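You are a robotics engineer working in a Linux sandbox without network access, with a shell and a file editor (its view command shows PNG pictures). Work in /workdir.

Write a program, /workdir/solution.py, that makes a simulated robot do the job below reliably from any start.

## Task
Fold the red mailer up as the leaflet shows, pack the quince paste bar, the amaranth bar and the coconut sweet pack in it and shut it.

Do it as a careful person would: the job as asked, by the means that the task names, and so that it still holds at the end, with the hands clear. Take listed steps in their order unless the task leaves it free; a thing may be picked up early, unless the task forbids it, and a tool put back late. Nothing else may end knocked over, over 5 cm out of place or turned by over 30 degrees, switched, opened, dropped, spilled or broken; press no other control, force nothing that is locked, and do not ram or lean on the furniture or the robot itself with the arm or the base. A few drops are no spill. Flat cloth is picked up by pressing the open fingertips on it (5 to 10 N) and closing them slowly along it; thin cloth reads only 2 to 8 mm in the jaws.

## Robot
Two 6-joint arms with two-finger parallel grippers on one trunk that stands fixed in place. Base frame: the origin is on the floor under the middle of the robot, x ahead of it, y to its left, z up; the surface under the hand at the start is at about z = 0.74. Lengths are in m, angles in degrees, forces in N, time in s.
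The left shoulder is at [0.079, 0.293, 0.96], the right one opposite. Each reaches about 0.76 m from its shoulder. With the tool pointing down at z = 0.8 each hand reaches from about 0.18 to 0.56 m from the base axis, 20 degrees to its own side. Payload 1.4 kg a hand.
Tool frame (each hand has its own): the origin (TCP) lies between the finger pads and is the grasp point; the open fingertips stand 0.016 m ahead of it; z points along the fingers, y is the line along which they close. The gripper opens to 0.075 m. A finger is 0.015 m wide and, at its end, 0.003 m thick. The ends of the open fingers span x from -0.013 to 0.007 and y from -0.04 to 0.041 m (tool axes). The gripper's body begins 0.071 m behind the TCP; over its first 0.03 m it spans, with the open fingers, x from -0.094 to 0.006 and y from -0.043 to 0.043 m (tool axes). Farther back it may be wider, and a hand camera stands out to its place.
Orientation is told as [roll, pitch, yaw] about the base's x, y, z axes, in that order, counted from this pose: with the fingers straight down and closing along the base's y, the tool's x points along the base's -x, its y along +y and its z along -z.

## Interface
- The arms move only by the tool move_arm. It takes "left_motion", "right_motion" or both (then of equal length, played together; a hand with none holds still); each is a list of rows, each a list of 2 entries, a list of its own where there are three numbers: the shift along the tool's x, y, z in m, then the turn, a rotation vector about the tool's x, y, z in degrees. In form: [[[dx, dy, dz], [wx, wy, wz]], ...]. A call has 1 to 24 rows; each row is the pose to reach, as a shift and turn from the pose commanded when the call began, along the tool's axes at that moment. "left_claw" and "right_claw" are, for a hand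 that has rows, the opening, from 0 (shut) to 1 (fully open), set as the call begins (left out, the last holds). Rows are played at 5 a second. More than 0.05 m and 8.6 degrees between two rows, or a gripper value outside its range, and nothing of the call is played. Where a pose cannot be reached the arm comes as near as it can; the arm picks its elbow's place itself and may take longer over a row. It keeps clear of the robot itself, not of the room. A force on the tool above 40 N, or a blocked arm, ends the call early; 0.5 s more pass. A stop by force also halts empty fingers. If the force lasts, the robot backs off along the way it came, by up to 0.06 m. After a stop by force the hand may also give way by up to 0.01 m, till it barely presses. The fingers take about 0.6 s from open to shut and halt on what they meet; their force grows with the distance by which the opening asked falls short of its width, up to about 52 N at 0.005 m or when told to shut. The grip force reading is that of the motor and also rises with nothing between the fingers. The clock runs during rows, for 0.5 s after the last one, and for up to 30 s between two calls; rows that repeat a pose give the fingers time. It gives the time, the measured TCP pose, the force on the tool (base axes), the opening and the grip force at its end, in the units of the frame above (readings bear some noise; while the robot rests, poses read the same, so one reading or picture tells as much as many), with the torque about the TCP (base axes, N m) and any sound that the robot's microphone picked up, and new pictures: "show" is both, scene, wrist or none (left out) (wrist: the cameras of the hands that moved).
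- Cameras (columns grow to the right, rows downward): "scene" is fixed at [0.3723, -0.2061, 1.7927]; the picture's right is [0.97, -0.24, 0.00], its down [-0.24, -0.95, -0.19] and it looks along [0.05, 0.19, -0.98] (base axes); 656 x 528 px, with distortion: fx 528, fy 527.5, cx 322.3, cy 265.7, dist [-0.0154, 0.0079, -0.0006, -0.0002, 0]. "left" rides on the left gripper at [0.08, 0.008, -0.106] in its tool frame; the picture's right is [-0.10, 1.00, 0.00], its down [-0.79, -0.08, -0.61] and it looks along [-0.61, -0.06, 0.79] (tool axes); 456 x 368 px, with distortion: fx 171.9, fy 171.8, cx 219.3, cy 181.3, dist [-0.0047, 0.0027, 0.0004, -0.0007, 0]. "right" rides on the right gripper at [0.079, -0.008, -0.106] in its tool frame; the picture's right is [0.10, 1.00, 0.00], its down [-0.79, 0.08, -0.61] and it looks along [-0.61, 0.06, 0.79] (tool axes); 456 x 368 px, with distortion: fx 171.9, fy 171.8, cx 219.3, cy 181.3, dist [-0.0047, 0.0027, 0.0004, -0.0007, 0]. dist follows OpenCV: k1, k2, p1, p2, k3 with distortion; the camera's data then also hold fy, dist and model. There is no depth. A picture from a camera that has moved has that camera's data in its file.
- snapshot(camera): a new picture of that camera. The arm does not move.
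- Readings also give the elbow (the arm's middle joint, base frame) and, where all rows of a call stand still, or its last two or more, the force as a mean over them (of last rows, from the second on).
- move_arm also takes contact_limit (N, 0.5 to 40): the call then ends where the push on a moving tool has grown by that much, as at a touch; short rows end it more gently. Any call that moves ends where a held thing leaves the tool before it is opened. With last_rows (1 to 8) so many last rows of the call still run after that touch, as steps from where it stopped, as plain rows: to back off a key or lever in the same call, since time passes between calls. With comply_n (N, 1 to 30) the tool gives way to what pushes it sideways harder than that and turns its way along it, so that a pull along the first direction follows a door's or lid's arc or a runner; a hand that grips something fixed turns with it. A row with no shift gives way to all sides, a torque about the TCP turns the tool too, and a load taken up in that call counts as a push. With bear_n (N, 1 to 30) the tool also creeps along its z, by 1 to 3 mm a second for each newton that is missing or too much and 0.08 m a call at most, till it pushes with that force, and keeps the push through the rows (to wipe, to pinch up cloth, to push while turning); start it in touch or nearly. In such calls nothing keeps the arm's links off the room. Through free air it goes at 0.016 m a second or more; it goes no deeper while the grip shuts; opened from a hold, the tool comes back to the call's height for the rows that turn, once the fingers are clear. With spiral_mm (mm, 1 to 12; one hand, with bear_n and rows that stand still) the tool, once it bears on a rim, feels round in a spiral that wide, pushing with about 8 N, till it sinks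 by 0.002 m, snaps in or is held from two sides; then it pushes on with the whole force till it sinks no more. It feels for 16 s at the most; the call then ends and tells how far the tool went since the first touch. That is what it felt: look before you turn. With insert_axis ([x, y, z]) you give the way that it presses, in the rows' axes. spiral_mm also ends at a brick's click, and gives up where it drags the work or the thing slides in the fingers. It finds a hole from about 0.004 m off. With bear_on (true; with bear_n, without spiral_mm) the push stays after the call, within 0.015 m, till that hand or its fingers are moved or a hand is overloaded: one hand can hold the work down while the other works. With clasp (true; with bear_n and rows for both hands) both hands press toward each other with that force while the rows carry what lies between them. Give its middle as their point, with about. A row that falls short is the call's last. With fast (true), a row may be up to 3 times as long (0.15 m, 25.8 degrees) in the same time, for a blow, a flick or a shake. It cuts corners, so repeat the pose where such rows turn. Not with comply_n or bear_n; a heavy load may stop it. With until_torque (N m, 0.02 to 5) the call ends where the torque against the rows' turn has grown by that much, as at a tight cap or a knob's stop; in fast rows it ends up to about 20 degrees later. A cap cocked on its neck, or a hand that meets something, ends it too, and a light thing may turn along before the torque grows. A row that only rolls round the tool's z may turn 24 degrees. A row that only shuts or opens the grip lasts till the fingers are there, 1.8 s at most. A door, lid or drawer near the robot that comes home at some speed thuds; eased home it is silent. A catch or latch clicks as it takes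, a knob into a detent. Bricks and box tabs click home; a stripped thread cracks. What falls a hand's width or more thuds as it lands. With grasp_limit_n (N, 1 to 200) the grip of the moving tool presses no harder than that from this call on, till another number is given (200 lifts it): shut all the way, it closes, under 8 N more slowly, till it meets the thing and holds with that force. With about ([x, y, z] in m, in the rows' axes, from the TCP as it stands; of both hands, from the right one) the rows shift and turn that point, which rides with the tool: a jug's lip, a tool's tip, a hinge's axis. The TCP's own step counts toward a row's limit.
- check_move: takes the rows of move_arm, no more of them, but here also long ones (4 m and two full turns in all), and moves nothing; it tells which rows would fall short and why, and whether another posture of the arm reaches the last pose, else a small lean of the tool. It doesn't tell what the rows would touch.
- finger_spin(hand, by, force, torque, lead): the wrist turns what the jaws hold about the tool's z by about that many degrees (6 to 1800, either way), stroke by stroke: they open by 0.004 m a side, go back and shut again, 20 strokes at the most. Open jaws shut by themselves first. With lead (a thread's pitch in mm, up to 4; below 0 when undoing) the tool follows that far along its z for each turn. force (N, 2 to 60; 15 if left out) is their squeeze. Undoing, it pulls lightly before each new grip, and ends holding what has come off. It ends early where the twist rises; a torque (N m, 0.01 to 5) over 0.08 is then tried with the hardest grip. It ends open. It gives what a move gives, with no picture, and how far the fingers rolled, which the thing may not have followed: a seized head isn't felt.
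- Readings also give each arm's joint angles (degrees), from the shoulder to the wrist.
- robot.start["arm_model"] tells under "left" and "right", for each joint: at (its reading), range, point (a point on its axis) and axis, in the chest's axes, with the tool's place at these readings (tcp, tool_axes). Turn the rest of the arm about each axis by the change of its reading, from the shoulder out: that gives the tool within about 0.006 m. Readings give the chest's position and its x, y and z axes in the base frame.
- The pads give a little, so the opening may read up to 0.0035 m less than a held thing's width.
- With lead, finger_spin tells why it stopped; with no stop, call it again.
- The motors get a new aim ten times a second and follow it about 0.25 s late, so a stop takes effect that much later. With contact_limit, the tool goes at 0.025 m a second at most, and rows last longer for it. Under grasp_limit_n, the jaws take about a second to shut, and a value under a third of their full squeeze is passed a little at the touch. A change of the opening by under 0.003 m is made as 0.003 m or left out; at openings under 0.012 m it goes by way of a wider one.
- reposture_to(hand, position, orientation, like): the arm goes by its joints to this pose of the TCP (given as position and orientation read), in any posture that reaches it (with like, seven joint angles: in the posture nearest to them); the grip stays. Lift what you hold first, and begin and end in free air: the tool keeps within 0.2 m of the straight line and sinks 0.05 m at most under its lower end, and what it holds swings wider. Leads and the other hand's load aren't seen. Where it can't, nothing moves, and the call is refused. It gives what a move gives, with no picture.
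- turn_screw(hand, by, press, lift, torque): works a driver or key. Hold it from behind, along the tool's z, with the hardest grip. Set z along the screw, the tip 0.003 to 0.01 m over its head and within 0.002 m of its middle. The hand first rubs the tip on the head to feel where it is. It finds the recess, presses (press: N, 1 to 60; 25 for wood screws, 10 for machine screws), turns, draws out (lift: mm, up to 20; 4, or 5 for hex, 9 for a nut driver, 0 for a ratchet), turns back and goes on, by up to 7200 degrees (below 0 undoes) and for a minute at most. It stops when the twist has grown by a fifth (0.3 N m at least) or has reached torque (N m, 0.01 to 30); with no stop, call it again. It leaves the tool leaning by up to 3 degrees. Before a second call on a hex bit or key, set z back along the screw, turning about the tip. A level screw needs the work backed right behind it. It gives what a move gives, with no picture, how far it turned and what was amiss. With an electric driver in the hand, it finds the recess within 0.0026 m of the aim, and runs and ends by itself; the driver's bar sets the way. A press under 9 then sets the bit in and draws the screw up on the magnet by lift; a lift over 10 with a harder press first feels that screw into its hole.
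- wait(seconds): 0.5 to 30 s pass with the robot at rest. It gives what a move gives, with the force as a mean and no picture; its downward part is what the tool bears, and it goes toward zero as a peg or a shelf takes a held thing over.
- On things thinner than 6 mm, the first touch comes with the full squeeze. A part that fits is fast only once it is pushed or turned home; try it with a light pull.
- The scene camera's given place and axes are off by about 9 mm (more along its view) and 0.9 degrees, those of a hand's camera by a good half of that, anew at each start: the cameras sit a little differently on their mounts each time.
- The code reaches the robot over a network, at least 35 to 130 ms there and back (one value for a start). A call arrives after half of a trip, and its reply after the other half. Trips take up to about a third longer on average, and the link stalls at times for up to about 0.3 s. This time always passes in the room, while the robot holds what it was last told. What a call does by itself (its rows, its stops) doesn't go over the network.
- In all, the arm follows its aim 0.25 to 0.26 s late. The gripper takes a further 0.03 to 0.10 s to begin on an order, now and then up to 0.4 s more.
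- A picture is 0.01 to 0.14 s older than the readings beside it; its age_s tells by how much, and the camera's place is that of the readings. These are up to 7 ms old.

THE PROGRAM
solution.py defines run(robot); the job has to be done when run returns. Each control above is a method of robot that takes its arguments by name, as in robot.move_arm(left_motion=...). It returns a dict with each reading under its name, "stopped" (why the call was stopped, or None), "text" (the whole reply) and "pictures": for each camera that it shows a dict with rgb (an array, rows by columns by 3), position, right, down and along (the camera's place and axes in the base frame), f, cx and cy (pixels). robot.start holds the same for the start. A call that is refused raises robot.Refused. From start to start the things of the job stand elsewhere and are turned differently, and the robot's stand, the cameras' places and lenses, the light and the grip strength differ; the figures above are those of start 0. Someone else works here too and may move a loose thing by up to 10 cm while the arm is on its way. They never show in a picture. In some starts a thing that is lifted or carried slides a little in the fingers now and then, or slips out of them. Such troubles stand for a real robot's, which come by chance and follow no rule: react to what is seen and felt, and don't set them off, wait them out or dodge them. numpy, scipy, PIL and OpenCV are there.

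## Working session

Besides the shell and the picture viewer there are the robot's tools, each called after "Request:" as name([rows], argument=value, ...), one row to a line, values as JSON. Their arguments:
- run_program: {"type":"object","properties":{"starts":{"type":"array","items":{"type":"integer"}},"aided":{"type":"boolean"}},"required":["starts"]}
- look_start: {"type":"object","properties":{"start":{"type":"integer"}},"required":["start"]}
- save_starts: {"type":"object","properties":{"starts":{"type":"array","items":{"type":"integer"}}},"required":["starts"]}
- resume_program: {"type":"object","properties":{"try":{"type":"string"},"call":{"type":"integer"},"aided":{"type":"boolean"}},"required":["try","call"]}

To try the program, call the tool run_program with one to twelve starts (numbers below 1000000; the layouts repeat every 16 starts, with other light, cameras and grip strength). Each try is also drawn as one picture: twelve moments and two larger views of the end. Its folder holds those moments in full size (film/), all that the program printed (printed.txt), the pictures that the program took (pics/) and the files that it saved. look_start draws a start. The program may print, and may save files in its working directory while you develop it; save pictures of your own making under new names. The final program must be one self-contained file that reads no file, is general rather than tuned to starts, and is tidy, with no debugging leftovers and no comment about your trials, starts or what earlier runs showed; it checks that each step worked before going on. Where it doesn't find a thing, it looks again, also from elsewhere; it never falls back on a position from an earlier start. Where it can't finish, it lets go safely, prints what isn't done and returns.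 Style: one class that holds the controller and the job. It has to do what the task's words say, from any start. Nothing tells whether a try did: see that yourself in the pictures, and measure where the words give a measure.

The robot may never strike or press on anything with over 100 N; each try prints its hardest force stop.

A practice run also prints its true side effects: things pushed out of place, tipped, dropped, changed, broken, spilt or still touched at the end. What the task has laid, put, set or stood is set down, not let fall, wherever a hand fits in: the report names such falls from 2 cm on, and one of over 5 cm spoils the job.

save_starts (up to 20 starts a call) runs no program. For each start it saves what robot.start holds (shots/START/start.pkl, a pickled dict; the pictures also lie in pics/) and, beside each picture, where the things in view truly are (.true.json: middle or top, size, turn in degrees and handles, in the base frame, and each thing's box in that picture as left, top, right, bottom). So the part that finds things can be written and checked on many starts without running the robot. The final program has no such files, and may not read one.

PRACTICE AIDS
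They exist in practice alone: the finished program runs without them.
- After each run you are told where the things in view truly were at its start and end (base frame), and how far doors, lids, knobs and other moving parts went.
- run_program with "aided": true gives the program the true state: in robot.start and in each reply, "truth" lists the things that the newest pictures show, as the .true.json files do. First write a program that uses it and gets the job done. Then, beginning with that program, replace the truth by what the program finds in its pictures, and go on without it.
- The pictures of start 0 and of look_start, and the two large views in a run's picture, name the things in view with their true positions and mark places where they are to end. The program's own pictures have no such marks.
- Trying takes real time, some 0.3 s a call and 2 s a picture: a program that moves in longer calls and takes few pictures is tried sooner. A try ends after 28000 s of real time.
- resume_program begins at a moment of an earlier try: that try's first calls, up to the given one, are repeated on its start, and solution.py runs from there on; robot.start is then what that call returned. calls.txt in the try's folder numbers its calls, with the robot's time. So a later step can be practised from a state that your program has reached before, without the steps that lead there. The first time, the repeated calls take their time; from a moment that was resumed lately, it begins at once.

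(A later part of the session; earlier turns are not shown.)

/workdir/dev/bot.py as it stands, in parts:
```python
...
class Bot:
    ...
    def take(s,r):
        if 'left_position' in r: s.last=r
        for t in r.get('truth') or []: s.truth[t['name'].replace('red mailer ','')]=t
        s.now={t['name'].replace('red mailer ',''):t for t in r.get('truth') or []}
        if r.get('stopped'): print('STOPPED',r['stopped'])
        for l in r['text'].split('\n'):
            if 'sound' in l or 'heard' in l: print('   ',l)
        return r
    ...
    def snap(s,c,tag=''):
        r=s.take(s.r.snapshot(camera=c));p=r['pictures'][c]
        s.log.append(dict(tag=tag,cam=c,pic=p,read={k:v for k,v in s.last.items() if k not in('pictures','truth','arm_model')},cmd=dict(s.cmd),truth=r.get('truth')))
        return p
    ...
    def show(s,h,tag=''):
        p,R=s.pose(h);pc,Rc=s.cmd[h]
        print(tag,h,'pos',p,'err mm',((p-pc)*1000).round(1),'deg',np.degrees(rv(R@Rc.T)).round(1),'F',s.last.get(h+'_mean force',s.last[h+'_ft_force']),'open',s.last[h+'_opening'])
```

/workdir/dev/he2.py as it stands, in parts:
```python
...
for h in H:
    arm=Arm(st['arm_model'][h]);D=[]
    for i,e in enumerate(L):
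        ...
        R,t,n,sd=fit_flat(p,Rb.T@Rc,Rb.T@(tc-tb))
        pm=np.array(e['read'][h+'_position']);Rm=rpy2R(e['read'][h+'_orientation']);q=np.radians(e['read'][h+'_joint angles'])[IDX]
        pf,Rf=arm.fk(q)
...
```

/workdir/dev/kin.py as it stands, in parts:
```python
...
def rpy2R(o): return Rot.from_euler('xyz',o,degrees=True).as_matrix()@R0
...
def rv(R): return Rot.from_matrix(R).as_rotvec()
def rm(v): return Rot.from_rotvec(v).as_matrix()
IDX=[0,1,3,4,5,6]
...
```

View /tmp/a.png

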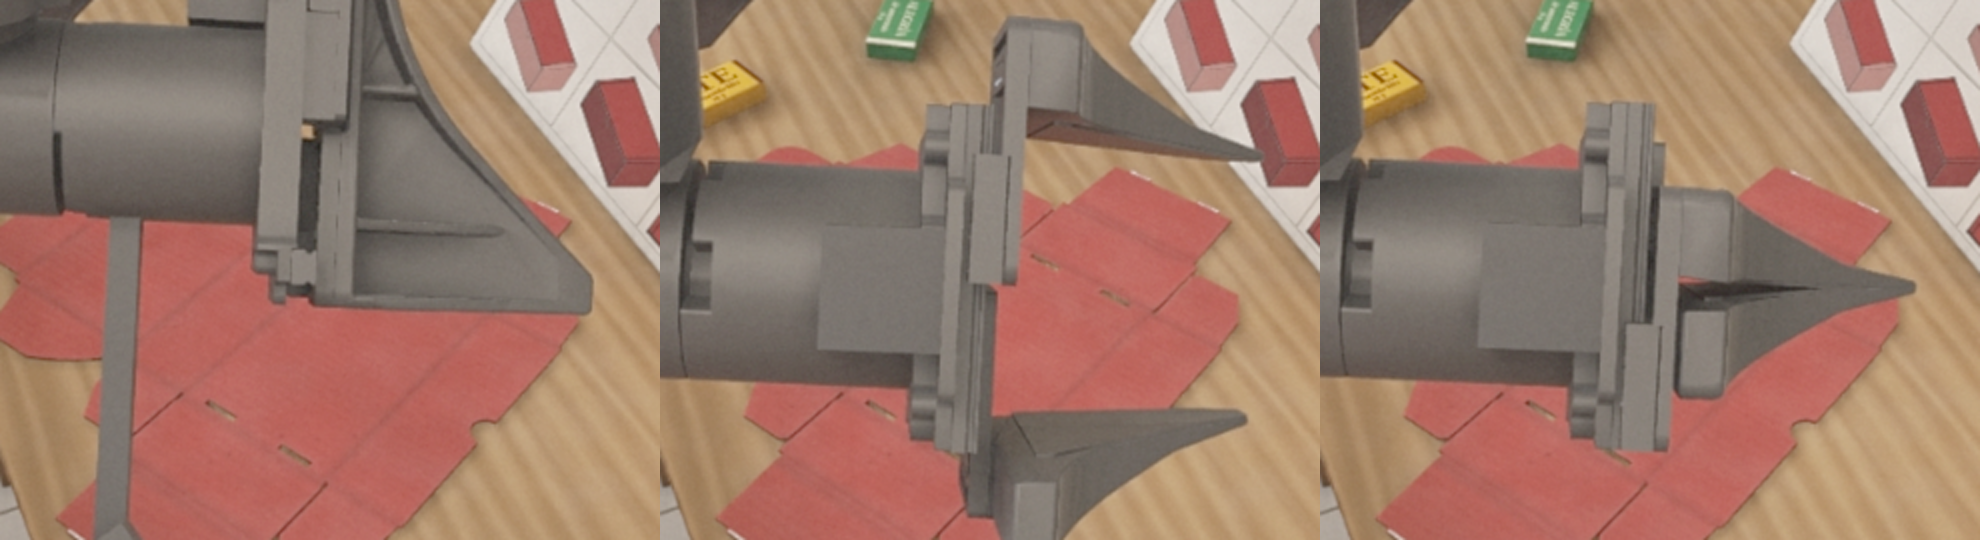

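```bash
cd /workdir
cat > dev/k2.py <<'E'
import numpy as np,math
def Rx(a):
    c,s=math.cos(math.radians(a)),math.sin(math.radians(a));return np.array([[1,0,0],[0,c,-s],[0,s,c]])
def Ry(a):
    c,s=math.cos(math.radians(a)),math.sin(math.radians(a));return np.array([[c,0,s],[0,1,0],[-s,0,c]])
def Rz(a):
    c,s=math.cos(math.radians(a)),math.sin(math.radians(a));return np.array([[c,-s,0],[s,c,0],[0,0,1]])
R0=np.diag([-1.,1.,-1.]);MI=np.diag([1.,-1,1])
LO=np.array([-148,-88,2,-88,2,-118.]);HI=np.array([173,118,175,88,178,118.])
def fk(h,q,full=False):
    A=Rz(q[0]);p1=np.array([.06,-.3,.96])+A@[.02,0,0]
    p2=p1+A@Ry(q[1])@[0,0,.264];p3=p2+A@Ry(q[1]+q[2]-90)@[.245,0,.06]
    B=A@Ry(q[1]+q[2]+q[3]-180);W=p3+B@[0,0,-.074]
    R=B@Rx(90-q[4])@Rz(-q[5])@R0;p=W+R@[.044,0,.1663]
    if h=='left': p,R=MI@p,MI@R@MI; p1,p2,p3,W=MI@p1,MI@p2,MI@p3,MI@W
    return (p,R,[p1,p2,p3,W]) if full else (p,R)
def ik(h,p,R):
    """returns q (deg), margin (deg; <0 unreachable)"""
    if h=='left': p,R=MI@p,MI@R@MI
    W=p-R@[.044,0,.1663]
    q1=math.degrees(math.atan2(W[1]+.3,W[0]-.06))
    M=Rz(-q1)@R@R0
    b=-math.degrees(math.asin(max(-1,min(1,M[1,2]))));phi=math.degrees(math.atan2(M[0,2],M[2,2]));c=math.degrees(math.atan2(M[1,0],M[1,1]))
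    r=math.hypot(W[1]+.3,W[0]-.06)-.02+.074*math.sin(math.radians(phi));z=W[2]-.96+.074*math.cos(math.radians(phi))
    L1=.264;L2=math.hypot(.245,.06);D=math.hypot(r,z)
    ce=(D*D-L1*L1-L2*L2)/(2*L1*L2);e=math.acos(max(-1,min(1,ce)))
    q2=math.degrees(math.atan2(r,z)-math.atan2(L2*math.sin(e),L1+L2*math.cos(e)))
    q3=math.degrees(e+math.atan2(.06,.245))
    q=np.array([q1,q2,q3,phi+180-q2-q3,90-b,-c])
    m=min((q-LO).min(),(HI-q).min(),(L1+L2-D)*1000)
    return q,m
E
cat > dev/bot2.py <<'E'
import numpy as np,pickle,time
from kin import rpy2R,R2rpy,rv,rm,IDX
from k2 import *
from vis import *
np.set_printoptions(precision=1,suppress=True,linewidth=200)
H=('left','right');SG={'left':-1,'right':1}
TIP=np.array([0,0,.016])
DQ={12:{'left':np.array([2.1,-1.6,3.5,-6.8,1.4,-2.1]),'right':np.array([-0.1,2.,-3.4,4.2,2.,-2.7])}}
def tool(yaw=0,tilt=0,to=0):
    """box axes. yaw: direction of tool +x (camera side), 0=+u. tilt: fingers lean to point toward azimuth `to`."""
    return Rz(to)@Ry(-tilt)@Rz(-to)@Rz(yaw+180)@R0
def mir(s,p,R): return (np.array(p,float),R) if s>0 else (np.array(p)*[-1.,1,1],np.diag([-1.,1,1])@R@MI)
SHORT={'front wall':'F','back wall':'B','lid':'L','tuck flap':'T'}
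for a in ('left','right'):
    for n,k in (('front ear','fe'),('back ear','be'),('outer wall','o'),('wall top','t'),('inner wall','i'),('lid wing','w')): SHORT[a+' '+n]=a[0]+k
class Bot:
    def __init__(s,robot,dq,box):
        s.r=robot;s.last=robot.start;s.log=[];s.dq=dq;s.truth={};s.n=0;s.now={}
        s.setbox(*box)
        s.take(robot.start)
        s.cmd={h:s.pose(h) for h in H};s.aim={h:s.where(h) for h in H}
    def setbox(s,x,y,yaw): s.Rb=Rz(yaw);s.tb=np.array([x,y,.74])
    def take(s,r):
        if 'left_position' in r: s.last=r
        s.now={t['name'].replace('red mailer ',''):t for t in r.get('truth') or []};s.truth.update(s.now)
        if r.get('stopped'): print('STOPPED',r['stopped'][:110])
        for l in r['text'].split('\n'):
            if not l.startswith(('left_','right_','chest','t:','taken','left joints','right joints','stopped')): print('    >',l[:200])
        return r
    def pose(s,h): return np.array(s.last[h+'_position']),rpy2R(s.last[h+'_orientation'])
    def where(s,h):
        p,R=fk(h,ik(h,*s.pose(h))[0]+s.dq[h]);return s.Rb.T@(p+R@TIP-s.tb)*1000,s.Rb.T@R
    def toread(s,h,p,R):
        R=s.Rb@R;q,m=ik(h,s.tb+s.Rb@np.array(p)/1000-R@TIP,R);q=q-s.dq[h]
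        if m<-3 or (q<LO).any() or (q>HI).any(): print('UNREACH',h,p,q,m)
        return fk(h,q)
    def move(s,paths,step=30,turn=8,hold=0,claw={},**kw):
        n=max(len(v) for v in paths.values())
        P={h:[s.aim[h]]+[(np.array(p,float),R) for p,R in v]+[(np.array(v[-1][0],float),v[-1][1])]*(n-len(v)) for h,v in paths.items()}
        rows={h:[] for h in P}
        for i in range(n):
            k=max(max(np.linalg.norm(v[i+1][0]-v[i][0])/step,np.degrees(np.linalg.norm(rv(v[i+1][1]@v[i][1].T)))/turn) for v in P.values())
            k=max(1,int(np.ceil(k-1e-6)))
            for h,v in P.items():
                w=rv(v[i+1][1]@v[i][1].T)
                rows[h]+=[(v[i][0]+(v[i+1][0]-v[i][0])*j/k,rm(w*j/k)@v[i][1]) for j in range(1,k+1)]
        for h in rows: rows[h]+=[rows[h][-1]]*hold
        N=len(next(iter(rows.values())))
        for a in range(0,N,24):
            args=dict(kw);end={}
            for h in rows:
                p0,R0_=s.cmd[h];rr=[s.toread(h,p,R) for p,R in rows[h][a:a+24]];end[h]=rr[-1]
                args[h+'_motion']=[[(R0_.T@(p-p0)).tolist(),np.degrees(rv(R0_.T@R)).tolist()] for p,R in rr]
                if h in claw: args[h+'_claw']=claw[h]
            r=s.take(s.r.move_arm(**args));s.n+=1
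            for h in rows: s.cmd[h]=end[h];s.aim[h]=rows[h][a:a+24][-1]
            if r['stopped']:
                for h in rows: s.cmd[h]=s.pose(h);s.aim[h]=s.where(h)
                break
        return r
    def go(s,h,*pts,claw=None,**kw):
        R=s.aim[h][1];L=[]
        for p in pts:
            if len(p)==2: p,R=p
            L.append((p,R))
        return s.move({h:L},claw={} if claw is None else {h:claw},**kw)
    def snap(s,c='scene',tag=''):
        r=s.take(s.r.snapshot(camera=c));p=r['pictures'][c];s.n+=1
        s.log.append(dict(tag=tag,cam=c,pic=p,read={k:v for k,v in s.last.items() if k not in('pictures','truth','arm_model')},aim=dict(s.aim),truth=r.get('truth'),box=(s.tb,s.Rb)))
        return p
    def save(s): pickle.dump(s.log,open('log.pkl','wb'))
    def angles(s,keys=None):
        o=' '.join(f"{SHORT[n]}={t['now']:.0f}" for n,t in s.now.items() if n in SHORT and (SHORT[n] in keys if keys else abs(t['now'])>0.6))
        m=s.now.get('red mailer')
        if m:
            d=s.Rb.T@(np.array(m['centre'])-s.tb)*1000
            o+=f" | box {d[0]:.0f},{d[1]:.0f},{d[2]:.0f} y{m['yaw']:.0f} t{m['tilt']}"
        return o
    def show(s,h,tag='',keys=None):
        p,R=s.where(h);F=s.Rb.T@np.array(s.last.get(h+'_mean force',s.last[h+'_ft_force']))
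        print(f"#{s.n} {tag} {h[0]} aim{s.aim[h][0].round()} err{p-s.aim[h][0]} F{F} o{s.last[h+'_opening']*1000:.1f} {s.angles(keys)}")
E
python3 - <<'E'
import sys;sys.path.insert(0,'/workdir/dev')
from bot2 import *
L=pickle.load(open('/workdir/runs/003_start12/log.pkl','rb'))
for e in L[1:35:4]:
    h=e['cam'];r=e['read'];q,m=ik(h,np.array(r[h+'_position']),rpy2R(r[h+'_orientation']));print(q-np.array(r[h+'_joint angles'])[IDX],m,(fk(h,q)[0]-r[h+'_position'])*1000)
print(pickle.load(open('/workdir/dev/poses.pkl','rb'))[12])
E
cat > solution.py <<'E'
import sys
sys.path.insert(0,'/workdir/dev')
from bot2 import *
def run(robot):
    x,y,a=pickle.load(open('/workdir/dev/poses.pkl','rb'))[12]
    b=Bot(robot,DQ[12],(x,y,np.degrees(a)))
    b.move({'left':[((-300,-60,200),tool(-90))],'right':[((320,-60,200),tool(-90))]},claw={'left':0,'right':0})
    b.snap()
    b.go('left',((-20,0,40),tool(-110,20,0)))
    b.go('left',(-20,0,5),(-20,0,-3),step=8,hold=2);b.show('left')
    h='right'
    b.go(h,((235,0,30),tool(-90,30,180)))
    for z in (8,4,2,0,-2):
        b.go(h,(235,0,z),step=8,hold=2);b.show(h)
    b.go(h,(235,0,0),step=8,hold=2);b.show(h)
    for u in (225,220,216,212):
        b.go(h,(u,0,0),step=4,hold=2);b.show(h)
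    b.snap(h)
    for z in (3,6,10,15):
        b.go(h,(212,0,z),step=3,hold=2);b.show(h)
    b.snap(h);b.snap()
    for u,z in ((200,20),(180,25),(160,30),(140,35),(120,40),(100,40),(120,40),(160,40),(200,40),(240,40)):
        b.go(h,(u,0,z),step=8,hold=2);b.show(h)
        if u==100: b.snap(h);b.snap()
    b.snap()
    b.save()
E
```

```text
[ 0.   0.  -0.1  0.1 -0.   0. ] 34.126072129067154 [-0.  0. -0.]
[ 0.  -0.   0.  -0.1  0.   0. ] 38.88560383878291 [-0. -0.  0.]
[ 0.   0.   0.1 -0.1  0.   0. ] 23.83604617100559 [-0.  0.  0.]
[ 0.  -0.   0.1 -0.1  0.   0. ] 34.173337027948776 [0. 0. 0.]
[-0.   0.1 -0.  -0.1 -0.   0. ] 44.45916736485847 [ 0.  0. -0.]
[-0.  -0.1 -0.   0.   0.  -0. ] 33.78713899800938 [-0.  0.  0.]
[ 0.   0.  -0.  -0.   0.  -0.1] 38.618246139579725 [-0. -0. -0.]
[-0.1  0.  -0.   0.1 -0.  -0.1] 24.048845960337957 [ 0. -0. -0.]
[ 0.  -0.  -0.1  0.1  0.1 -0.1] 33.843248729862296 [0. 0. 0.]
(np.float64(0.386), np.float64(0.015), np.float64(-1.4588604273809342))
```

Request:
run_program(starts=[12], aided=true)

```text
start 12: the program ran to its end; ended at 45 s after 35 calls; force stops 0; side effects: sweets box is still touched; picture: runs/005_start12/film.png
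truly, at the start (base frame, m): red mailer middle [0.386, 0.015, 0.741], turned -84.0 degrees; quince paste bar middle [0.333, 0.281, 0.75], turned -149.0 degrees; red mailer inside top [0.39, 0.016, 0.743], turned -84.0 degrees; amaranth bar middle [0.581, 0.278, 0.749], turned 22.0 degrees; coconut sweet pack middle [0.531, -0.208, 0.749], turned -17.0 degrees; red mailer right front ear middle [0.314, -0.115, 0.741], turned to -0.0 degrees (shut 90.0, open 0.0); red mailer right outer wall middle [0.401, -0.112, 0.741], turned to -0.0 degrees (shut 90.0, open 0.0); red mailer right wall top middle [0.404, -0.144, 0.741], turned to 0.0 degrees (shut 90.0, open 0.0); red mailer right inner wall middle [0.408, -0.175, 0.741], turned to 0.0 degrees (shut 90.0, open 0.0); red mailer front wall middle [0.299, 0.005, 0.741], turned to 0.0 degrees (shut 90.0, open 0.0); red mailer right back ear middle [0.486, -0.096, 0.741], turned to 0.0 degrees (shut 90.0, open 0.0); red mailer left front ear middle [0.287, 0.126, 0.741], turned to -0.0 degrees (shut 90.0, open 0.0); red mailer left inner wall middle [0.365, 0.206, 0.741], turned to 0.0 degrees (shut 90.0, open 0.0); red mailer left wall top middle [0.369, 0.174, 0.741], turned to 0.0 degrees (shut 90.0, open 0.0); red mailer left outer wall middle [0.372, 0.142, 0.741], turned to -0.0 degrees (shut 90.0, open 0.0); red mailer back wall middle [0.474, 0.025, 0.741], turned to -0.0 degrees (shut 90.0, open 0.0)
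truly, at the end (base frame, m): red mailer middle [0.386, 0.015, 0.741], turned -84.0 degrees; quince paste bar middle [0.333, 0.281, 0.75], turned -149.0 degrees; red mailer inside top [0.39, 0.016, 0.743], turned -84.0 degrees; amaranth bar middle [0.581, 0.278, 0.749], turned 22.0 degrees; coconut sweet pack middle [0.531, -0.208, 0.749], turned -17.0 degrees; red mailer right inner wall middle [0.408, -0.175, 0.742], turned to 0.0 degrees (shut 90.0, open 0.0); red mailer front wall middle [0.299, 0.006, 0.742], turned to 0.0 degrees (shut 90.0, open 0.0); red mailer right wall top middle [0.404, -0.144, 0.741], turned to 0.0 degrees (shut 90.0, open 0.0); red mailer back wall middle [0.474, 0.025, 0.741], turned to 0.0 degrees (shut 90.0, open 0.0); red mailer left outer wall middle [0.372, 0.142, 0.741], turned to 0.0 degrees (shut 90.0, open 0.0); red mailer right outer wall middle [0.401, -0.111, 0.741], turned to 0.0 degrees (shut 90.0, open 0.0); red mailer left front ear middle [0.287, 0.126, 0.742], turned to 0.0 degrees (shut 90.0, open 0.0); red mailer left back ear middle [0.459, 0.145, 0.741], turned to 0.0 degrees (shut 90.0, open 0.0); red mailer left wall top middle [0.369, 0.174, 0.742], turned to -0.0 degrees (shut 90.0, open 0.0); red mailer right back ear middle [0.486, -0.095, 0.742], turned to 0.0 degrees (shut 90.0, open 0.0); red mailer right front ear middle [0.314, -0.115, 0.742], turned to 0.0 degrees (shut 90.0, open 0.0)
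truly, parts that move: red mailer right front ear turns from 90 (shut) to 0 (open) degrees: -0 at the start, -0 to -0 on the way, 0 at the end; red mailer right outer wall turns from 90 (shut) to 0 (open) degrees: -0 at the start, -0 to -0 on the way, 0 at the end; red mailer right wall top turns from 90 (shut) to 0 (open) degrees: 0 at the start, 0 to 0 on the way, 0 at the end; red mailer right inner wall turns from 90 (shut) to 0 (open) degrees: 0 at the start, 0 to 0 on the way, 0 at the end; red mailer front wall turns from 90 (shut) to 0 (open) degrees: 0 at the start, 0 to 0 on the way, 0 at the end; red mailer right back ear turns from 90 (shut) to 0 (open) degrees: 0 at the start, 0 to 0 on the way, 0 at the end; red mailer left front ear turns from 90 (shut) to 0 (open) degrees: -0 at the start, -0 to -0 on the way, 0 at the end; red mailer left inner wall turns from 90 (shut) to 0 (open) degrees: 0 at the start, 0 to 0 on the way, -0 at the end
#4  l aim[-20.   0.  -3.] err[-0.5 -1.2  3.1] F[-1.6 -0.4  6.3] o0.0  | box 0,0,1 y-84 t0
#6  r aim[235.   0.   8.] err[ 0.3 -1.1  0.9] F[ 0.1 -0.9  1.1] o0.0  | box 0,0,1 y-84 t0
#7  r aim[235.   0.   4.] err[ 0.1 -1.   0.4] F[ 0.2 -0.2  1.3] o0.0  | box 0,0,1 y-84 t0
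#8  r aim[235.   0.   2.] err[ 0.5 -1.2  1. ] F[-0.1 -2.6  0.9] o0.0  | box 0,0,1 y-84 t0
#9  r aim[235.   0.   0.] err[-0.2 -0.6  0.8] F[0.8 0.8 2.6] o0.0  | box 0,0,1 y-84 t0
#10  r aim[235.   0.  -2.] err[-0.1 -0.8  2.5] F[ 0.6 -0.8  4.6] o0.0  | box 0,0,1 y-84 t0
#11  r aim[235.   0.   0.] err[-0.2 -0.7  0.9] F[1.  2.6 1.6] o0.0  | box 0,0,1 y-84 t0
#12  r aim[225.   0.   0.] err[ 2.6 -0.1  0.5] F[ 2.8 -0.3  3. ] o0.0  | box 0,0,1 y-84 t0
#13  r aim[220.   0.   0.] err[ 5.8 -0.1  0.3] F[7.8 2.8 6.3] o0.0  | box 0,0,1 y-84 t0
#14  r aim[216.   0.   0.] err[ 9.3 -0.4  0.3] F[8.8 2.  7.7] o0.0  | box 0,0,1 y-84 t0
#15  r aim[212.   0.   0.] err[12.7 -0.3 -0.3] F[11.   3.2 10. ] o0.0  | box 0,0,1 y-84 t0
#17  r aim[212.   0.   3.] err[13.  -0.1 -2.4] F[8.8 0.9 4.5] o0.0  | box 0,0,1 y-84 t0
#18  r aim[212.   0.   6.] err[12.8 -0.2 -4.9] F[7.5 3.  0.5] o0.0  | box 0,0,1 y-84 t0
#19  r aim[212.   0.  10.] err[ 2.1  0.1 -2.1] F[ 1.6  2.7 -1.1] o0.0  | box 0,0,1 y-84 t0
#20  r aim[212.   0.  15.] err[ 2.1 -0.4 -2.6] F[ 0.   0.2 -1.1] o0.0  | box 0,0,1 y-84 t0
#23  r aim[200.   0.  20.] err[ 1.9 -1.4 -1.7] F[ 0.6  2.  -1.3] o0.0  | box 0,0,1 y-84 t0
#24  r aim[180.   0.  25.] err[ 0.9 -0.4 -1. ] F[ 0.5  3.  -1.1] o0.0  | box 0,0,1 y-84 t0
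#25  r aim[160.   0.  30.] err[ 0.  -0.4 -0.8] F[ 0.3  2.8 -1.2] o0.0  | box 0,0,1 y-84 t0
#26  r aim[140.   0.  35.] err[ 0.  -0.8 -0.5] F[ 0.3  2.4 -1.5] o0.0  | box 0,0,1 y-84 t0
#27  r aim[120.   0.  40.] err[-0.  -0.5 -0.3] F[ 0.  -0.9 -0.5] o0.0  | box 0,0,1 y-84 t0
#28  r aim[100.   0.  40.] err[ 0.1 -0.5  0.8] F[ 0.4 -3.   0.8] o0.0  | box 0,0,1 y-84 t0
#31  r aim[120.   0.  40.] err[0.1 0.3 0. ] F[ 0.1 -1.2 -0.5] o0.0  | box 0,0,1 y-84 t0
#32  r aim[160.   0.  40.] err[ 0.1  0.1 -0.8] F[-0.3 -0.4 -0.4] o0.0  | box 0,0,1 y-84 t0
#33  r aim[200.   0.  40.] err[0.4 0.1 0.3] F[-0.1 -2.9  0.6] o0.0  | box 0,0,1 y-84 t0
#34  r aim[240.   0.  40.] err[ 0.1 -0.6 -0.2] F[-0.2  0.3 -0.4] o0.0  | box 0,0,1 y-84 t0
```

```bash
cd /workdir; cat > solution.py <<'E'
import sys
sys.path.insert(0,'/workdir/dev')
from bot2 import *
def run(robot):
    x,y,a=pickle.load(open('/workdir/dev/poses.pkl','rb'))[12]
    b=Bot(robot,DQ[12],(x,y,np.degrees(a)))
    b.move({'left':[((-300,-60,200),tool(-90))],'right':[((320,-60,200),tool(-90))]},claw={'left':0,'right':0})
    b.snap()
    b.go('left',((-20,0,40),tool(-110,20,0)))
    b.go('left',(-20,0,5),(-20,0,-3),step=8,hold=2)
    h='right'
    K=['ro','rt','ri']
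    for name,R,cl,off in (('side15',tool(-90,15,180),0,0),('side0',tool(-90,0,180),0,0),('flat15',tool(-180,15,180),0,0),('open30',tool(-90,30,180),1,-.0375),('open45',tool(-90,45,180),1,-.0375),('open60',tool(-90,60,180),1,-.0375)):
        o=R[:,1]*37.5*np.sign(R[2,1]) if cl else np.zeros(3)
        b.go(h,((235,0,60)+o,R),claw=cl)
        b.go(h,(235,0,8)+o)
        b.go(h,(235,0,-1)+o,step=5,hold=1);b.show(h,name,K)
        b.go(h,(215,0,-1)+o,step=4,hold=1);b.show(h,name,K)
        b.go(h,(214,0,6)+o,step=2,hold=1);b.show(h,name,K)
        b.go(h,(213,0,12)+o,step=2,hold=1);b.show(h,name,K)
        b.snap(h)
        b.go(h,(240,0,12)+o,(240,0,50)+o,hold=1);b.show(h,name,K)
        if sum(t['now'] for n,t in b.now.items() if SHORT.get(n) in K)>1:
            b.go(h,((210,0,60),tool(-90)),(210,0,10),(210,0,1),(210,0,60),claw=0);b.show(h,'flat',K)
    b.save()
E
```

```text
(no output)
```

Request:
run_program(starts=[12], aided=true)

```text
start 12: the program ran to its end; ended at 87 s after 58 calls; force stops 0; side effects: sweets box is still touched; picture: runs/006_start12/film.png
truly, at the start (base frame, m): red mailer middle [0.386, 0.015, 0.741], turned -84.0 degrees; quince paste bar middle [0.333, 0.281, 0.75], turned -149.0 degrees; red mailer inside top [0.39, 0.016, 0.743], turned -84.0 degrees; amaranth bar middle [0.581, 0.278, 0.749], turned 22.0 degrees; coconut sweet pack middle [0.531, -0.208, 0.749], turned -17.0 degrees; red mailer right front ear middle [0.314, -0.115, 0.741], turned to -0.0 degrees (shut 90.0, open 0.0); red mailer right outer wall middle [0.401, -0.112, 0.741], turned to -0.0 degrees (shut 90.0, open 0.0); red mailer right wall top middle [0.404, -0.144, 0.741], turned to 0.0 degrees (shut 90.0, open 0.0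); red mailer right inner wall middle [0.408, -0.175, 0.741], turned to 0.0 degrees (shut 90.0, open 0.0); red mailer front wall middle [0.299, 0.005, 0.741], turned to 0.0 degrees (shut 90.0, open 0.0); red mailer right back ear middle [0.486, -0.096, 0.741], turned to 0.0 degrees (shut 90.0, open 0.0); red mailer left front ear middle [0.287, 0.126, 0.741], turned to -0.0 degrees (shut 90.0, open 0.0); red mailer left inner wall middle [0.365, 0.206, 0.741], turned to 0.0 degrees (shut 90.0, open 0.0); red mailer left wall top middle [0.369, 0.174, 0.741], turned to 0.0 degrees (shut 90.0, open 0.0); red mailer left outer wall middle [0.372, 0.142, 0.741], turned to -0.0 degrees (shut 90.0, open 0.0); red mailer back wall middle [0.474, 0.025, 0.741], turned to -0.0 degrees (shut 90.0, open 0.0)
truly, at the end (base frame, m): red mailer middle [0.386, 0.02, 0.741], turned -83.0 degrees; quince paste bar middle [0.333, 0.286, 0.75], turned -150.0 degrees; red mailer inside top [0.389, 0.02, 0.743], turned -83.0 degrees; amaranth bar middle [0.581, 0.278, 0.749], turned 22.0 degrees; coconut sweet pack middle [0.531, -0.208, 0.749], turned -17.0 degrees; red mailer right inner wall middle [0.408, -0.17, 0.743], turned to 1.2 degrees (shut 90.0, open 0.0); red mailer right wall top middle [0.404, -0.139, 0.742], turned to 1.0 degrees (shut 90.0, open 0.0); red mailer front wall middle [0.298, 0.01, 0.742], turned to 0.1 degrees (shut 90.0, open 0.0); red mailer back wall middle [0.473, 0.03, 0.741], turned to 0.0 degrees (shut 90.0, open 0.0); red mailer left outer wall middle [0.371, 0.147, 0.742], turned to 0.1 degrees (shut 90.0, open 0.0); red mailer right outer wall middle [0.4, -0.107, 0.742], turned to 0.1 degrees (shut 90.0, open 0.0); red mailer left front ear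 middle [0.285, 0.13, 0.742], turned to 0.0 degrees (shut 90.0, open 0.0); red mailer left back ear middle [0.458, 0.15, 0.742], turned to 0.0 degrees (shut 90.0, open 0.0); red mailer left wall top middle [0.367, 0.179, 0.742], turned to 0.0 degrees (shut 90.0, open 0.0); red mailer right front ear middle [0.314, -0.11, 0.742], turned to -0.0 degrees (shut 90.0, open 0.0); red mailer right back ear middle [0.486, -0.09, 0.742], turned to 0.0 degrees (shut 90.0, open 0.0)
truly, parts that move: red mailer right front ear turns from 90 (shut) to 0 (open) degrees: -0 at the start, -0 to -0 on the way, -0 at the end; red mailer right outer wall turns from 90 (shut) to 0 (open) degrees: -0 at the start, -0 to 5.1 on the way, 0.1 at the end; red mailer right wall top turns from 90 (shut) to 0 (open) degrees: 0 at the start, 0 to 3.2 on the way, 1 at the end; red mailer right inner wall turns from 90 (shut) to 0 (open) degrees: 0 at the start, 0 to 3 on the way, 1.2 at the end; red mailer front wall turns from 90 (shut) to 0 (open) degrees: 0 at the start, 0 to 0.1 on the way, 0.1 at the end; red mailer right back ear turns from 90 (shut) to 0 (open) degrees: 0 at the start, 0 to 0 on the way, 0 at the end; red mailer left front ear turns from 90 (shut) to 0 (open) degrees: -0 at the start, -0 to -0 on the way, 0 at the end; red mailer left inner wall turns from 90 (shut) to 0 (open) degrees: 0 at the start, 0 to 0 on the way, 0 at the end
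 o0.0 ri=1 rt=1 ro=0 | box -5,1,1 y-83 t0
#27 flat15 r aim[214.   0.   6.] err[10.9  2.7 -3.9] F[6.3 0.8 1.9] o0.0 ri=1 rt=1 ro=-0 | box -5,1,1 y-83 t0
#28 flat15 r aim[213.   0.  12.] err[ 1.9 -0.4 -1. ] F[ 0.7  1.1 -1.7] o0.0 ri=1 rt=1 ro=-0 | box -5,1,1 y-83 t0
#30 flat15 r aim[240.   0.  50.] err[ 0.4 -1.  -0. ] F[-0.9 -0.5 -1.8] o0.0 ri=1 rt=1 ro=0 | box -5,1,1 y-83 t0
#31 flat r aim[210.   0.  60.] err[-0.1  0.3 -0.8] F[ 0.  -0.5 -2. ] o0.0 ri=1 rt=1 ro=0 | box -5,1,1 y-83 t0
#34 open30 r aim[203.   0.  18.] err[ 0.5 -0.3  2.1] F[ 0.7 -2.3  3.3] o74.5 ri=1 rt=1 ro=0 | box -5,1,1 y-83 t0
#35 open30 r aim[183.   0.  18.] err[13.6 -0.5 -0.4] F[7.2 0.6 9.7] o74.8 ri=1 rt=1 ro=0 | box -5,1,1 y-83 t0
#36 open30 r aim[182.   0.  25.] err[ 4.7 -1.8 -3. ] F[ 1.  -1.  -1.7] o74.8 ri=0 rt=0 ro=0 | box -5,1,1 y-83 t0
#37 open30 r aim[181.   0.  31.] err[ 4.8 -1.5 -3.5] F[ 3.  -0.6 -1.2] o74.8 ri=1 rt=1 ro=3 | box -5,1,1 y-83 t0
#39 open30 r aim[208.   0.  69.] err[ 1.  -0.3 -1.2] F[-0.9 -3.3 -0.2] o74.8 ri=1 rt=1 ro=0 | box -5,1,1 y-83 t0
#40 flat r aim[210.   0.  60.] err[-0.5 -0.9 -0.5] F[-0.6  0.9 -1. ] o0.0 ri=1 rt=1 ro=0 | box -5,1,1 y-83 t0
#43 open45 r aim[208.   0.  26.] err[ 0.2 -0.1  2.5] F[-0.2  0.2  3.8] o74.8 ri=1 rt=1 ro=0 | box -5,1,1 y-83 t0
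#44 open45 r aim[188.   0.  26.] err[5.5 1.1 1.6] F[6.3 2.  7.8] o74.8 ri=1 rt=1 ro=0 | box -5,1,1 y-83 t0
#45 open45 r aim[187.   0.  33.] err[ 2.5 -0.6 -2.8] F[ 0.8  2.6 -0.8] o75.1 ri=1 rt=1 ro=2 | box -5,1,1 y-83 t0
#46 open45 r aim[186.   0.  39.] err[ 2.9 -0.5 -2.2] F[ 2.   2.5 -1.1] o75.1 ri=2 rt=2 ro=4 | box -5,1,1 y-83 t0
#48 open45 r aim[213.   0.  77.] err[ 2.1 -0.6 -1.5] F[ 0.2  2.9 -0.8] o75.1 ri=1 rt=1 ro=0 | box -5,1,1 y-83 t0
#49 flat r aim[210.   0.  60.] err[ 0.2 -0.6 -0.8] F[-0.2  0.3 -1.6] o0.0 ri=1 rt=1 ro=0 | box -5,1,1 y-83 t0
#52 open60 r aim[216.   0.  31.] err[-0.1 -0.3  2.5] F[ 0.1 -1.4  3.7] o74.8 ri=1 rt=1 ro=0 | box -5,1,1 y-83 t0
#53 open60 r aim[196.   0.  31.] err[1.5 0.2 2.6] F[ 2.2 -0.   1.4] o74.8 ri=1 rt=1 ro=1 | box -5,1,1 y-83 t0
#54 open60 r aim[195.   0.  38.] err[ 0.3 -0.1 -1.3] F[ 0.6  2.1 -1.2] o75.1 ri=1 rt=1 ro=3 | box -5,1,1 y-83 t0
#55 open60 r aim[194.   0.  44.] err[ 0.9  0.5 -0.8] F[ 0.9  1.3 -1.4] o75.1 ri=2 rt=2 ro=5 | box -5,1,1 y-83 t0
#57 open60 r aim[221.   0.  82.] err[-0.2  0.6 -0.2] F[-0.1  0.5 -0.7] o75.1 ri=1 rt=1 ro=0 | box -5,1,1 y-83 t0
#58 flat r aim[210.   0.  60.] err[-0.7 -0.9 -0.8] F[-0.1  0.1 -1.9] o0.0 ri=1 rt=1 ro=0 | box -5,1,1 y-83 t0
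```

```bash
cd /workdir; head -20 runs/006_start12/printed.txt | cut -c1-150
```

```text
#7 side15 r aim[235.   0.  -1.] err[ 0.5 -0.5  1.4] F[-0.  -0.9  2.3] o0.0 ri=-0 rt=-0 ro=0 | box 0,0,1 y-84 t0
#8 side15 r aim[215.   0.  -1.] err[ 9.8 -0.7  1.3] F[6.  2.5 6.2] o0.0 ri=-0 rt=-0 ro=0 | box 0,0,1 y-84 t0
#9 side15 r aim[214.   0.   6.] err[10.7 -0.3 -3. ] F[ 4.9  0.  -2.1] o0.0 ri=-0 rt=-0 ro=1 | box 0,0,1 y-84 t0
#10 side15 r aim[213.   0.  12.] err[11.6 -0.4 -3. ] F[ 4.2  0.1 -1. ] o0.0 ri=1 rt=1 ro=2 | box 0,0,1 y-84 t0
#12 side15 r aim[240.   0.  50.] err[ 1.3 -1.  -1.2] F[ 0.2  0.3 -1.8] o0.0 ri=1 rt=1 ro=0 | box 0,0,1 y-84 t0
#13 flat r aim[210.   0.  60.] err[-0.1 -1.  -1. ] F[-0.1 -0.2 -1.9] o0.0 ri=1 rt=1 ro=0 | box 0,0,1 y-84 t0
#16 side0 r aim[235.   0.  -1.] err[ 0.9 -0.4  1.8] F[-0.4  0.8  1.1] o0.0 ri=1 rt=1 ro=0 | box 0,0,1 y-84 t0
#17 side0 r aim[215.   0.  -1.] err[10.1 -0.8  1.4] F[ 3.4 -3.   2.6] o0.0 ri=1 rt=1 ro=0 | box 0,0,1 y-84 t0
#18 side0 r aim[214.   0.   6.] err[10.5 -0.6 -0.4] F[ 4.3  0.4 -1.2] o0.0 ri=2 rt=2 ro=2 | box 0,0,1 y-84 t0
#19 side0 r aim[213.   0.  12.] err[11.  -0.8 -0.7] F[ 4.3  0.7 -0.5] o0.0 ri=3 rt=3 ro=3 | box 0,0,1 y-84 t0
#21 side0 r aim[240.   0.  50.] err[ 2.   0.3 -0.7] F[-0.4 -0.9 -1. ] o0.0 ri=1 rt=1 ro=0 | box 0,0,1 y-84 t0
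#22 flat r aim[210.   0.  60.] err[ 1.  -0.5 -1. ] F[-0.9 -0.1 -1.2] o0.0 ri=1 rt=1 ro=0 | box 0,0,1 y-84 t0
#25 flat15 r aim[235.   0.  -1.] err[-0.3 -0.6  2.6] F[ 0.3 -0.1  6.5] o0.0 ri=1 rt=1 ro=0 | box 0,0,1 y-84 t0
#26 flat15 r aim[215.   0.  -1.] err[10.1  4.6  2.1] F[ 8.7  0.2 12.4] o0.0 ri=1 rt=1 ro=0 | box -5,1,1 y-83 t0
#27 flat15 r aim[214.   0.   6.] err[10.9  2.7 -3.9] F[6.3 0.8 1.9] o0.0 ri=1 rt=1 ro=-0 | box -5,1,1 y-83 t0
#28 flat15 r aim[213.   0.  12.] err[ 1.9 -0.4 -1. ] F[ 0.7  1.1 -1.7] o0.0 ri=1 rt=1 ro=-0 | box -5,1,1 y-83 t0
#30 flat15 r aim[240.   0.  50.] err[ 0.4 -1.  -0. ] F[-0.9 -0.5 -1.8] o0.0 ri=1 rt=1 ro=0 | box -5,1,1 y-83 t0
#31 flat r aim[210.   0.  60.] err[-0.1  0.3 -0.8] F[ 0.  -0.5 -2. ] o0.0 ri=1 rt=1 ro=0 | box -5,1,1 y-83 t0
#34 open30 r aim[203.   0.  18.] err[ 0.5 -0.3  2.1] F[ 0.7 -2.3  3.3] o74.5 ri=1 rt=1 ro=0 | box -5,1,1 y-83 t0
#35 open30 r aim[183.   0.  18.] err[13.6 -0.5 -0.4] F[7.2 0.6 9.7] o74.8 ri=1 rt=1 ro=0 | box -5,1,1 y-83 t0
```

```bash
cd /workdir; cat > solution.py <<'E'
import sys
sys.path.insert(0,'/workdir/dev')
from bot2 import *
def run(robot):
    x,y,a=pickle.load(open('/workdir/dev/poses.pkl','rb'))[12]
    b=Bot(robot,DQ[12],(x,y,np.degrees(a)))
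    b.move({'left':[((-300,-60,200),tool(-90))],'right':[((320,-60,200),tool(-90))]},claw={'left':0,'right':0})
    b.snap()
    b.go('left',((-50,20,40),tool(-110,30,0)))
    b.go('left',(-50,20,5),(-50,20,-3),step=8,hold=2)
    h='right';K=['F','rfe']
    U=50
    b.go(h,((U,-130,60),tool(0)))
    b.go(h,(U,-130,8));b.go(h,(U,-130,-.5),(U,-112,-.5),step=5);b.show(h,'',K)
    for t in (10,20,30,40):
        b.go(h,(U,-59-53*np.cos(np.radians(t)),58*np.sin(np.radians(t))),step=4);b.show(h,t,K)
    for v in (-85,-62,-45,-30,-20):
        b.go(h,(U,v,35 if v<-40 else 28),step=8,hold=1);b.show(h,'push',K)
        b.go(h,(U,-125,30),step=15,hold=1);b.show(h,'   rel',K)
    b.snap()
    for i in range(3):
        b.take(robot.wait(seconds=5));print(b.angles(K))
    b.save()
E
```

```text
(no output)
```

Request:
run_program(starts=[12], aided=true)

```text
start 12: the program ran to its end; ended at 58 s after 25 calls; force stops 0; side effects: sweets box is still touched; picture: runs/007_start12/film.png
truly, at the start (base frame, m): red mailer middle [0.386, 0.015, 0.741], turned -84.0 degrees; quince paste bar middle [0.333, 0.281, 0.75], turned -149.0 degrees; red mailer inside top [0.39, 0.016, 0.743], turned -84.0 degrees; amaranth bar middle [0.581, 0.278, 0.749], turned 22.0 degrees; coconut sweet pack middle [0.531, -0.208, 0.749], turned -17.0 degrees; red mailer right front ear middle [0.314, -0.115, 0.741], turned to -0.0 degrees (shut 90.0, open 0.0); red mailer right outer wall middle [0.401, -0.112, 0.741], turned to -0.0 degrees (shut 90.0, open 0.0); red mailer right wall top middle [0.404, -0.144, 0.741], turned to 0.0 degrees (shut 90.0, open 0.0); red mailer right inner wall middle [0.408, -0.175, 0.741], turned to 0.0 degrees (shut 90.0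, open 0.0); red mailer front wall middle [0.299, 0.005, 0.741], turned to 0.0 degrees (shut 90.0, open 0.0); red mailer right back ear middle [0.486, -0.096, 0.741], turned to 0.0 degrees (shut 90.0, open 0.0); red mailer left front ear middle [0.287, 0.126, 0.741], turned to -0.0 degrees (shut 90.0, open 0.0); red mailer left inner wall middle [0.365, 0.206, 0.741], turned to 0.0 degrees (shut 90.0, open 0.0); red mailer left wall top middle [0.369, 0.174, 0.741], turned to 0.0 degrees (shut 90.0, open 0.0); red mailer left outer wall middle [0.372, 0.142, 0.741], turned to -0.0 degrees (shut 90.0, open 0.0); red mailer back wall middle [0.474, 0.025, 0.741], turned to -0.0 degrees (shut 90.0, open 0.0)
truly, at the end (base frame, m): red mailer middle [0.387, 0.014, 0.741], turned -84.0 degrees; quince paste bar middle [0.333, 0.281, 0.75], turned -149.0 degrees; red mailer inside top [0.391, 0.015, 0.743], turned -84.0 degrees; amaranth bar middle [0.581, 0.278, 0.749], turned 22.0 degrees; coconut sweet pack middle [0.531, -0.208, 0.749], turned -17.0 degrees; red mailer left outer wall middle [0.372, 0.141, 0.741], turned to 0.0 degrees (shut 90.0, open 0.0); red mailer front wall middle [0.299, 0.004, 0.742], turned to 0.1 degrees (shut 90.0, open 0.0); red mailer right front ear middle [0.314, -0.116, 0.742], turned to -0.0 degrees (shut 90.0, open 0.0); red mailer left back ear middle [0.459, 0.144, 0.741], turned to 0.0 degrees (shut 90.0, open 0.0); red mailer back wall middle [0.474, 0.024, 0.741], turned to 0.0 degrees (shut 90.0, open 0.0); red mailer left wall top middle [0.369, 0.173, 0.742], turned to -0.0 degrees (shut 90.0, open 0.0); red mailer left front ear middle [0.287, 0.125, 0.742], turned to -0.0 degrees (shut 90.0, open 0.0); red mailer left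 inner wall middle [0.365, 0.205, 0.742], turned to -0.0 degrees (shut 90.0, open 0.0); red mailer right outer wall middle [0.401, -0.113, 0.741], turned to 0.0 degrees (shut 90.0, open 0.0); red mailer left lid wing middle [0.549, 0.141, 0.741], turned to 0.0 degrees (shut 90.0, open 0.0); red mailer lid middle [0.56, 0.034, 0.742], turned to -0.0 degrees (shut 90.0, open 0.0)
truly, parts that move: red mailer right front ear turns from 90 (shut) to 0 (open) degrees: -0 at the start, -0 to -0 on the way, -0 at the end; red mailer right outer wall turns from 90 (shut) to 0 (open) degrees: -0 at the start, -0 to -0 on the way, 0 at the end; red mailer right wall top turns from 90 (shut) to 0 (open) degrees: 0 at the start, 0 to 0 on the way, -0 at the end; red mailer right inner wall turns from 90 (shut) to 0 (open) degrees: 0 at the start, 0 to 0 on the way, -0 at the end; red mailer front wall turns from 90 (shut) to 0 (open) degrees: 0 at the start, 0 to 0.1 on the way, 0.1 at the end; red mailer right back ear turns from 90 (shut) to 0 (open) degrees: 0 at the start, 0 to 0 on the way, 0 at the end; red mailer left front ear turns from 90 (shut) to 0 (open) degrees: -0 at the start, -0 to -0 on the way, -0 at the end; red mailer left inner wall turns from 90 (shut) to 0 (open) degrees: 0 at the start, 0 to 0 on the way, -0 at the end
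#7  r aim[  50. -112.   -0.] err[  2.  -10.1   1.2] F[ 1.1 -2.6  3.9] o0.0 F=0 rfe=-0 | box 0,1,1 y-84 t0
#8 10 r aim[  50. -111.   10.] err[-1.2 -2.1 -1.2] F[ 0.4  0.2 -1.6] o0.0 F=0 rfe=-0 | box 0,1,1 y-84 t0
#9 20 r aim[  50. -109.   20.] err[-1.1 -1.4 -0.7] F[-1.1  1.1 -2. ] o0.0 F=0 rfe=-0 | box 0,1,1 y-84 t0
#10 30 r aim[  50. -105.   29.] err[-0.9 -1.6 -1.7] F[ 0.3 -0.2 -1.2] o0.0 F=0 rfe=-0 | box 0,1,1 y-84 t0
#11 40 r aim[  50. -100.   37.] err[-0.4 -1.7 -1. ] F[-0.8 -0.6 -1. ] o0.0 F=0 rfe=-0 | box 0,1,1 y-84 t0
#12 push r aim[ 50. -85.  35.] err[-1.6 -1.2  0.6] F[ 1.3 -2.  -0.1] o0.0 F=0 rfe=-0 | box 0,1,1 y-84 t0
#13    rel r aim[  50. -125.   30.] err[ 0.6 -0.9 -0.9] F[-2.   1.1 -0.6] o0.0 F=0 rfe=-0 | box 0,1,1 y-84 t0
#14 push r aim[ 50. -62.  35.] err[-0.8  0.  -0.1] F[ 1.4 -2.6 -0.4] o0.0 F=0 rfe=-0 | box 0,1,1 y-84 t0
#15    rel r aim[  50. -125.   30.] err[-0.2 -0.9 -0.8] F[-1.1  1.9 -0.6] o0.0 F=0 rfe=-0 | box 0,1,1 y-84 t0
#16 push r aim[ 50. -45.  35.] err[0.1 0.7 0.3] F[-2.3  1.5 -0.1] o0.0 F=0 rfe=-0 | box 0,1,1 y-84 t0
#17    rel r aim[  50. -125.   30.] err[ 0.9 -0.2 -0.3] F[-1.7  1.2 -0.2] o0.0 F=0 rfe=-0 | box 1,1,1 y-84 t0
#18 push r aim[ 50. -30.  28.] err[-0.7 -0.2  0.3] F[ 1.1 -2.7  1. ] o0.0 F=0 rfe=-0 | box 1,1,1 y-84 t0
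#19    rel r aim[  50. -125.   30.] err[ 0.8 -0.5  0.1] F[-1.6  1.7 -1.9] o0.0 F=0 rfe=-0 | box 1,1,1 y-84 t0
#20 push r aim[ 50. -20.  28.] err[ 0.3 -0.2  0.5] F[ 1.3 -1.6  1.7] o0.0 F=0 rfe=-0 | box 1,1,1 y-84 t0
#21    rel r aim[  50. -125.   30.] err[ 0.9 -0.9 -0.5] F[-1.7  1.9 -0.2] o0.0 F=0 rfe=-0 | box 1,1,1 y-84 t0
F=0 rfe=-0 | box 1,1,1 y-84 t0
F=0 rfe=-0 | box 1,1,1 y-84 t0
F=0 rfe=-0 | box 1,1,1 y-84 t0
```

```bash
cd /workdir; cat > solution.py <<'E'
import sys
sys.path.insert(0,'/workdir/dev')
from bot2 import *
def run(robot):
    x,y,a=pickle.load(open('/workdir/dev/poses.pkl','rb'))[12]
    b=Bot(robot,DQ[12],(x,y,np.degrees(a)))
    b.move({'left':[((-300,-60,200),tool(-90))],'right':[((320,-60,200),tool(-90))]},claw={'left':0,'right':0})
    b.snap()
    b.go('left',((-50,20,40),tool(-110,30,0)))
    b.go('left',(-50,20,5),(-50,20,-4),step=8,hold=2)
    h='right'
    def trial(name,e,n,R,K):
        e=np.array(e+(0,),float);n=np.array(n+(0,),float);Z=np.array([0,0,1.])
        o=-R[:,1]*37.5*np.sign(R[:,1]@n)
        b.go(h,(e+12*n+50*Z+o,R),claw=1)
        b.go(h,e+12*n+8*Z+o)
        b.go(h,e+12*n-1*Z+o,e-7*n-Z+o,step=4,hold=1);b.show(h,name,K)
        b.go(h,e-7*n+10*Z+o,step=2,hold=1);b.show(h,name,K)
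        return e,n,o,Z
    for name,e,K,t in (('inner',(219.5,0),['ri','ro'],60),('bear',(150,83),['rbe','B'],45),('fear',(150,-83),['rfe','F'],25)):
        e,n,o,Z=trial(name+str(t),e,(1,0),tool(-90,t,180),K)
        b.go(h,e+20*n+10*Z+o,e+20*n+60*Z+o,hold=1);print('   after',b.angles(K))
    K=['F','rfe'];U=50
    for t in (0,12,25):
        e,n,o,Z=trial('front'+str(t),(U,-117),(0,-1),tool(0,t,90),K)
        if b.now['front wall']['now']>3: break
        b.go(h,e+20*n+10*Z+o,e+20*n+60*Z+o,hold=1)
    else: return
    for t in (20,30,40):
        b.go(h,(U,-59-50*np.cos(np.radians(t)),56*np.sin(np.radians(t)))+o,step=4)
    b.show(h,t,K)
    b.go(h,(U,-85,35)+o,step=8,hold=1);print('push',b.angles(K))
    b.go(h,(U,-125,25)+o,step=15,hold=1);print(' rel',b.angles(K))
    b.go(h,((U,-125,25),tool(0)),claw=0,step=15)
    for v in (-62,-45,-30,-20):
        b.go(h,(U,v,35 if v<-40 else 28),step=8,hold=1);b.show(h,'push',K)
        b.go(h,(U,-125,30),step=15,hold=1);print(' rel',b.angles(K))
    b.snap()
    for i in range(3):
        b.take(robot.wait(seconds=5));print(b.angles(K))
    b.save()
E
```

```text
(no output)
```

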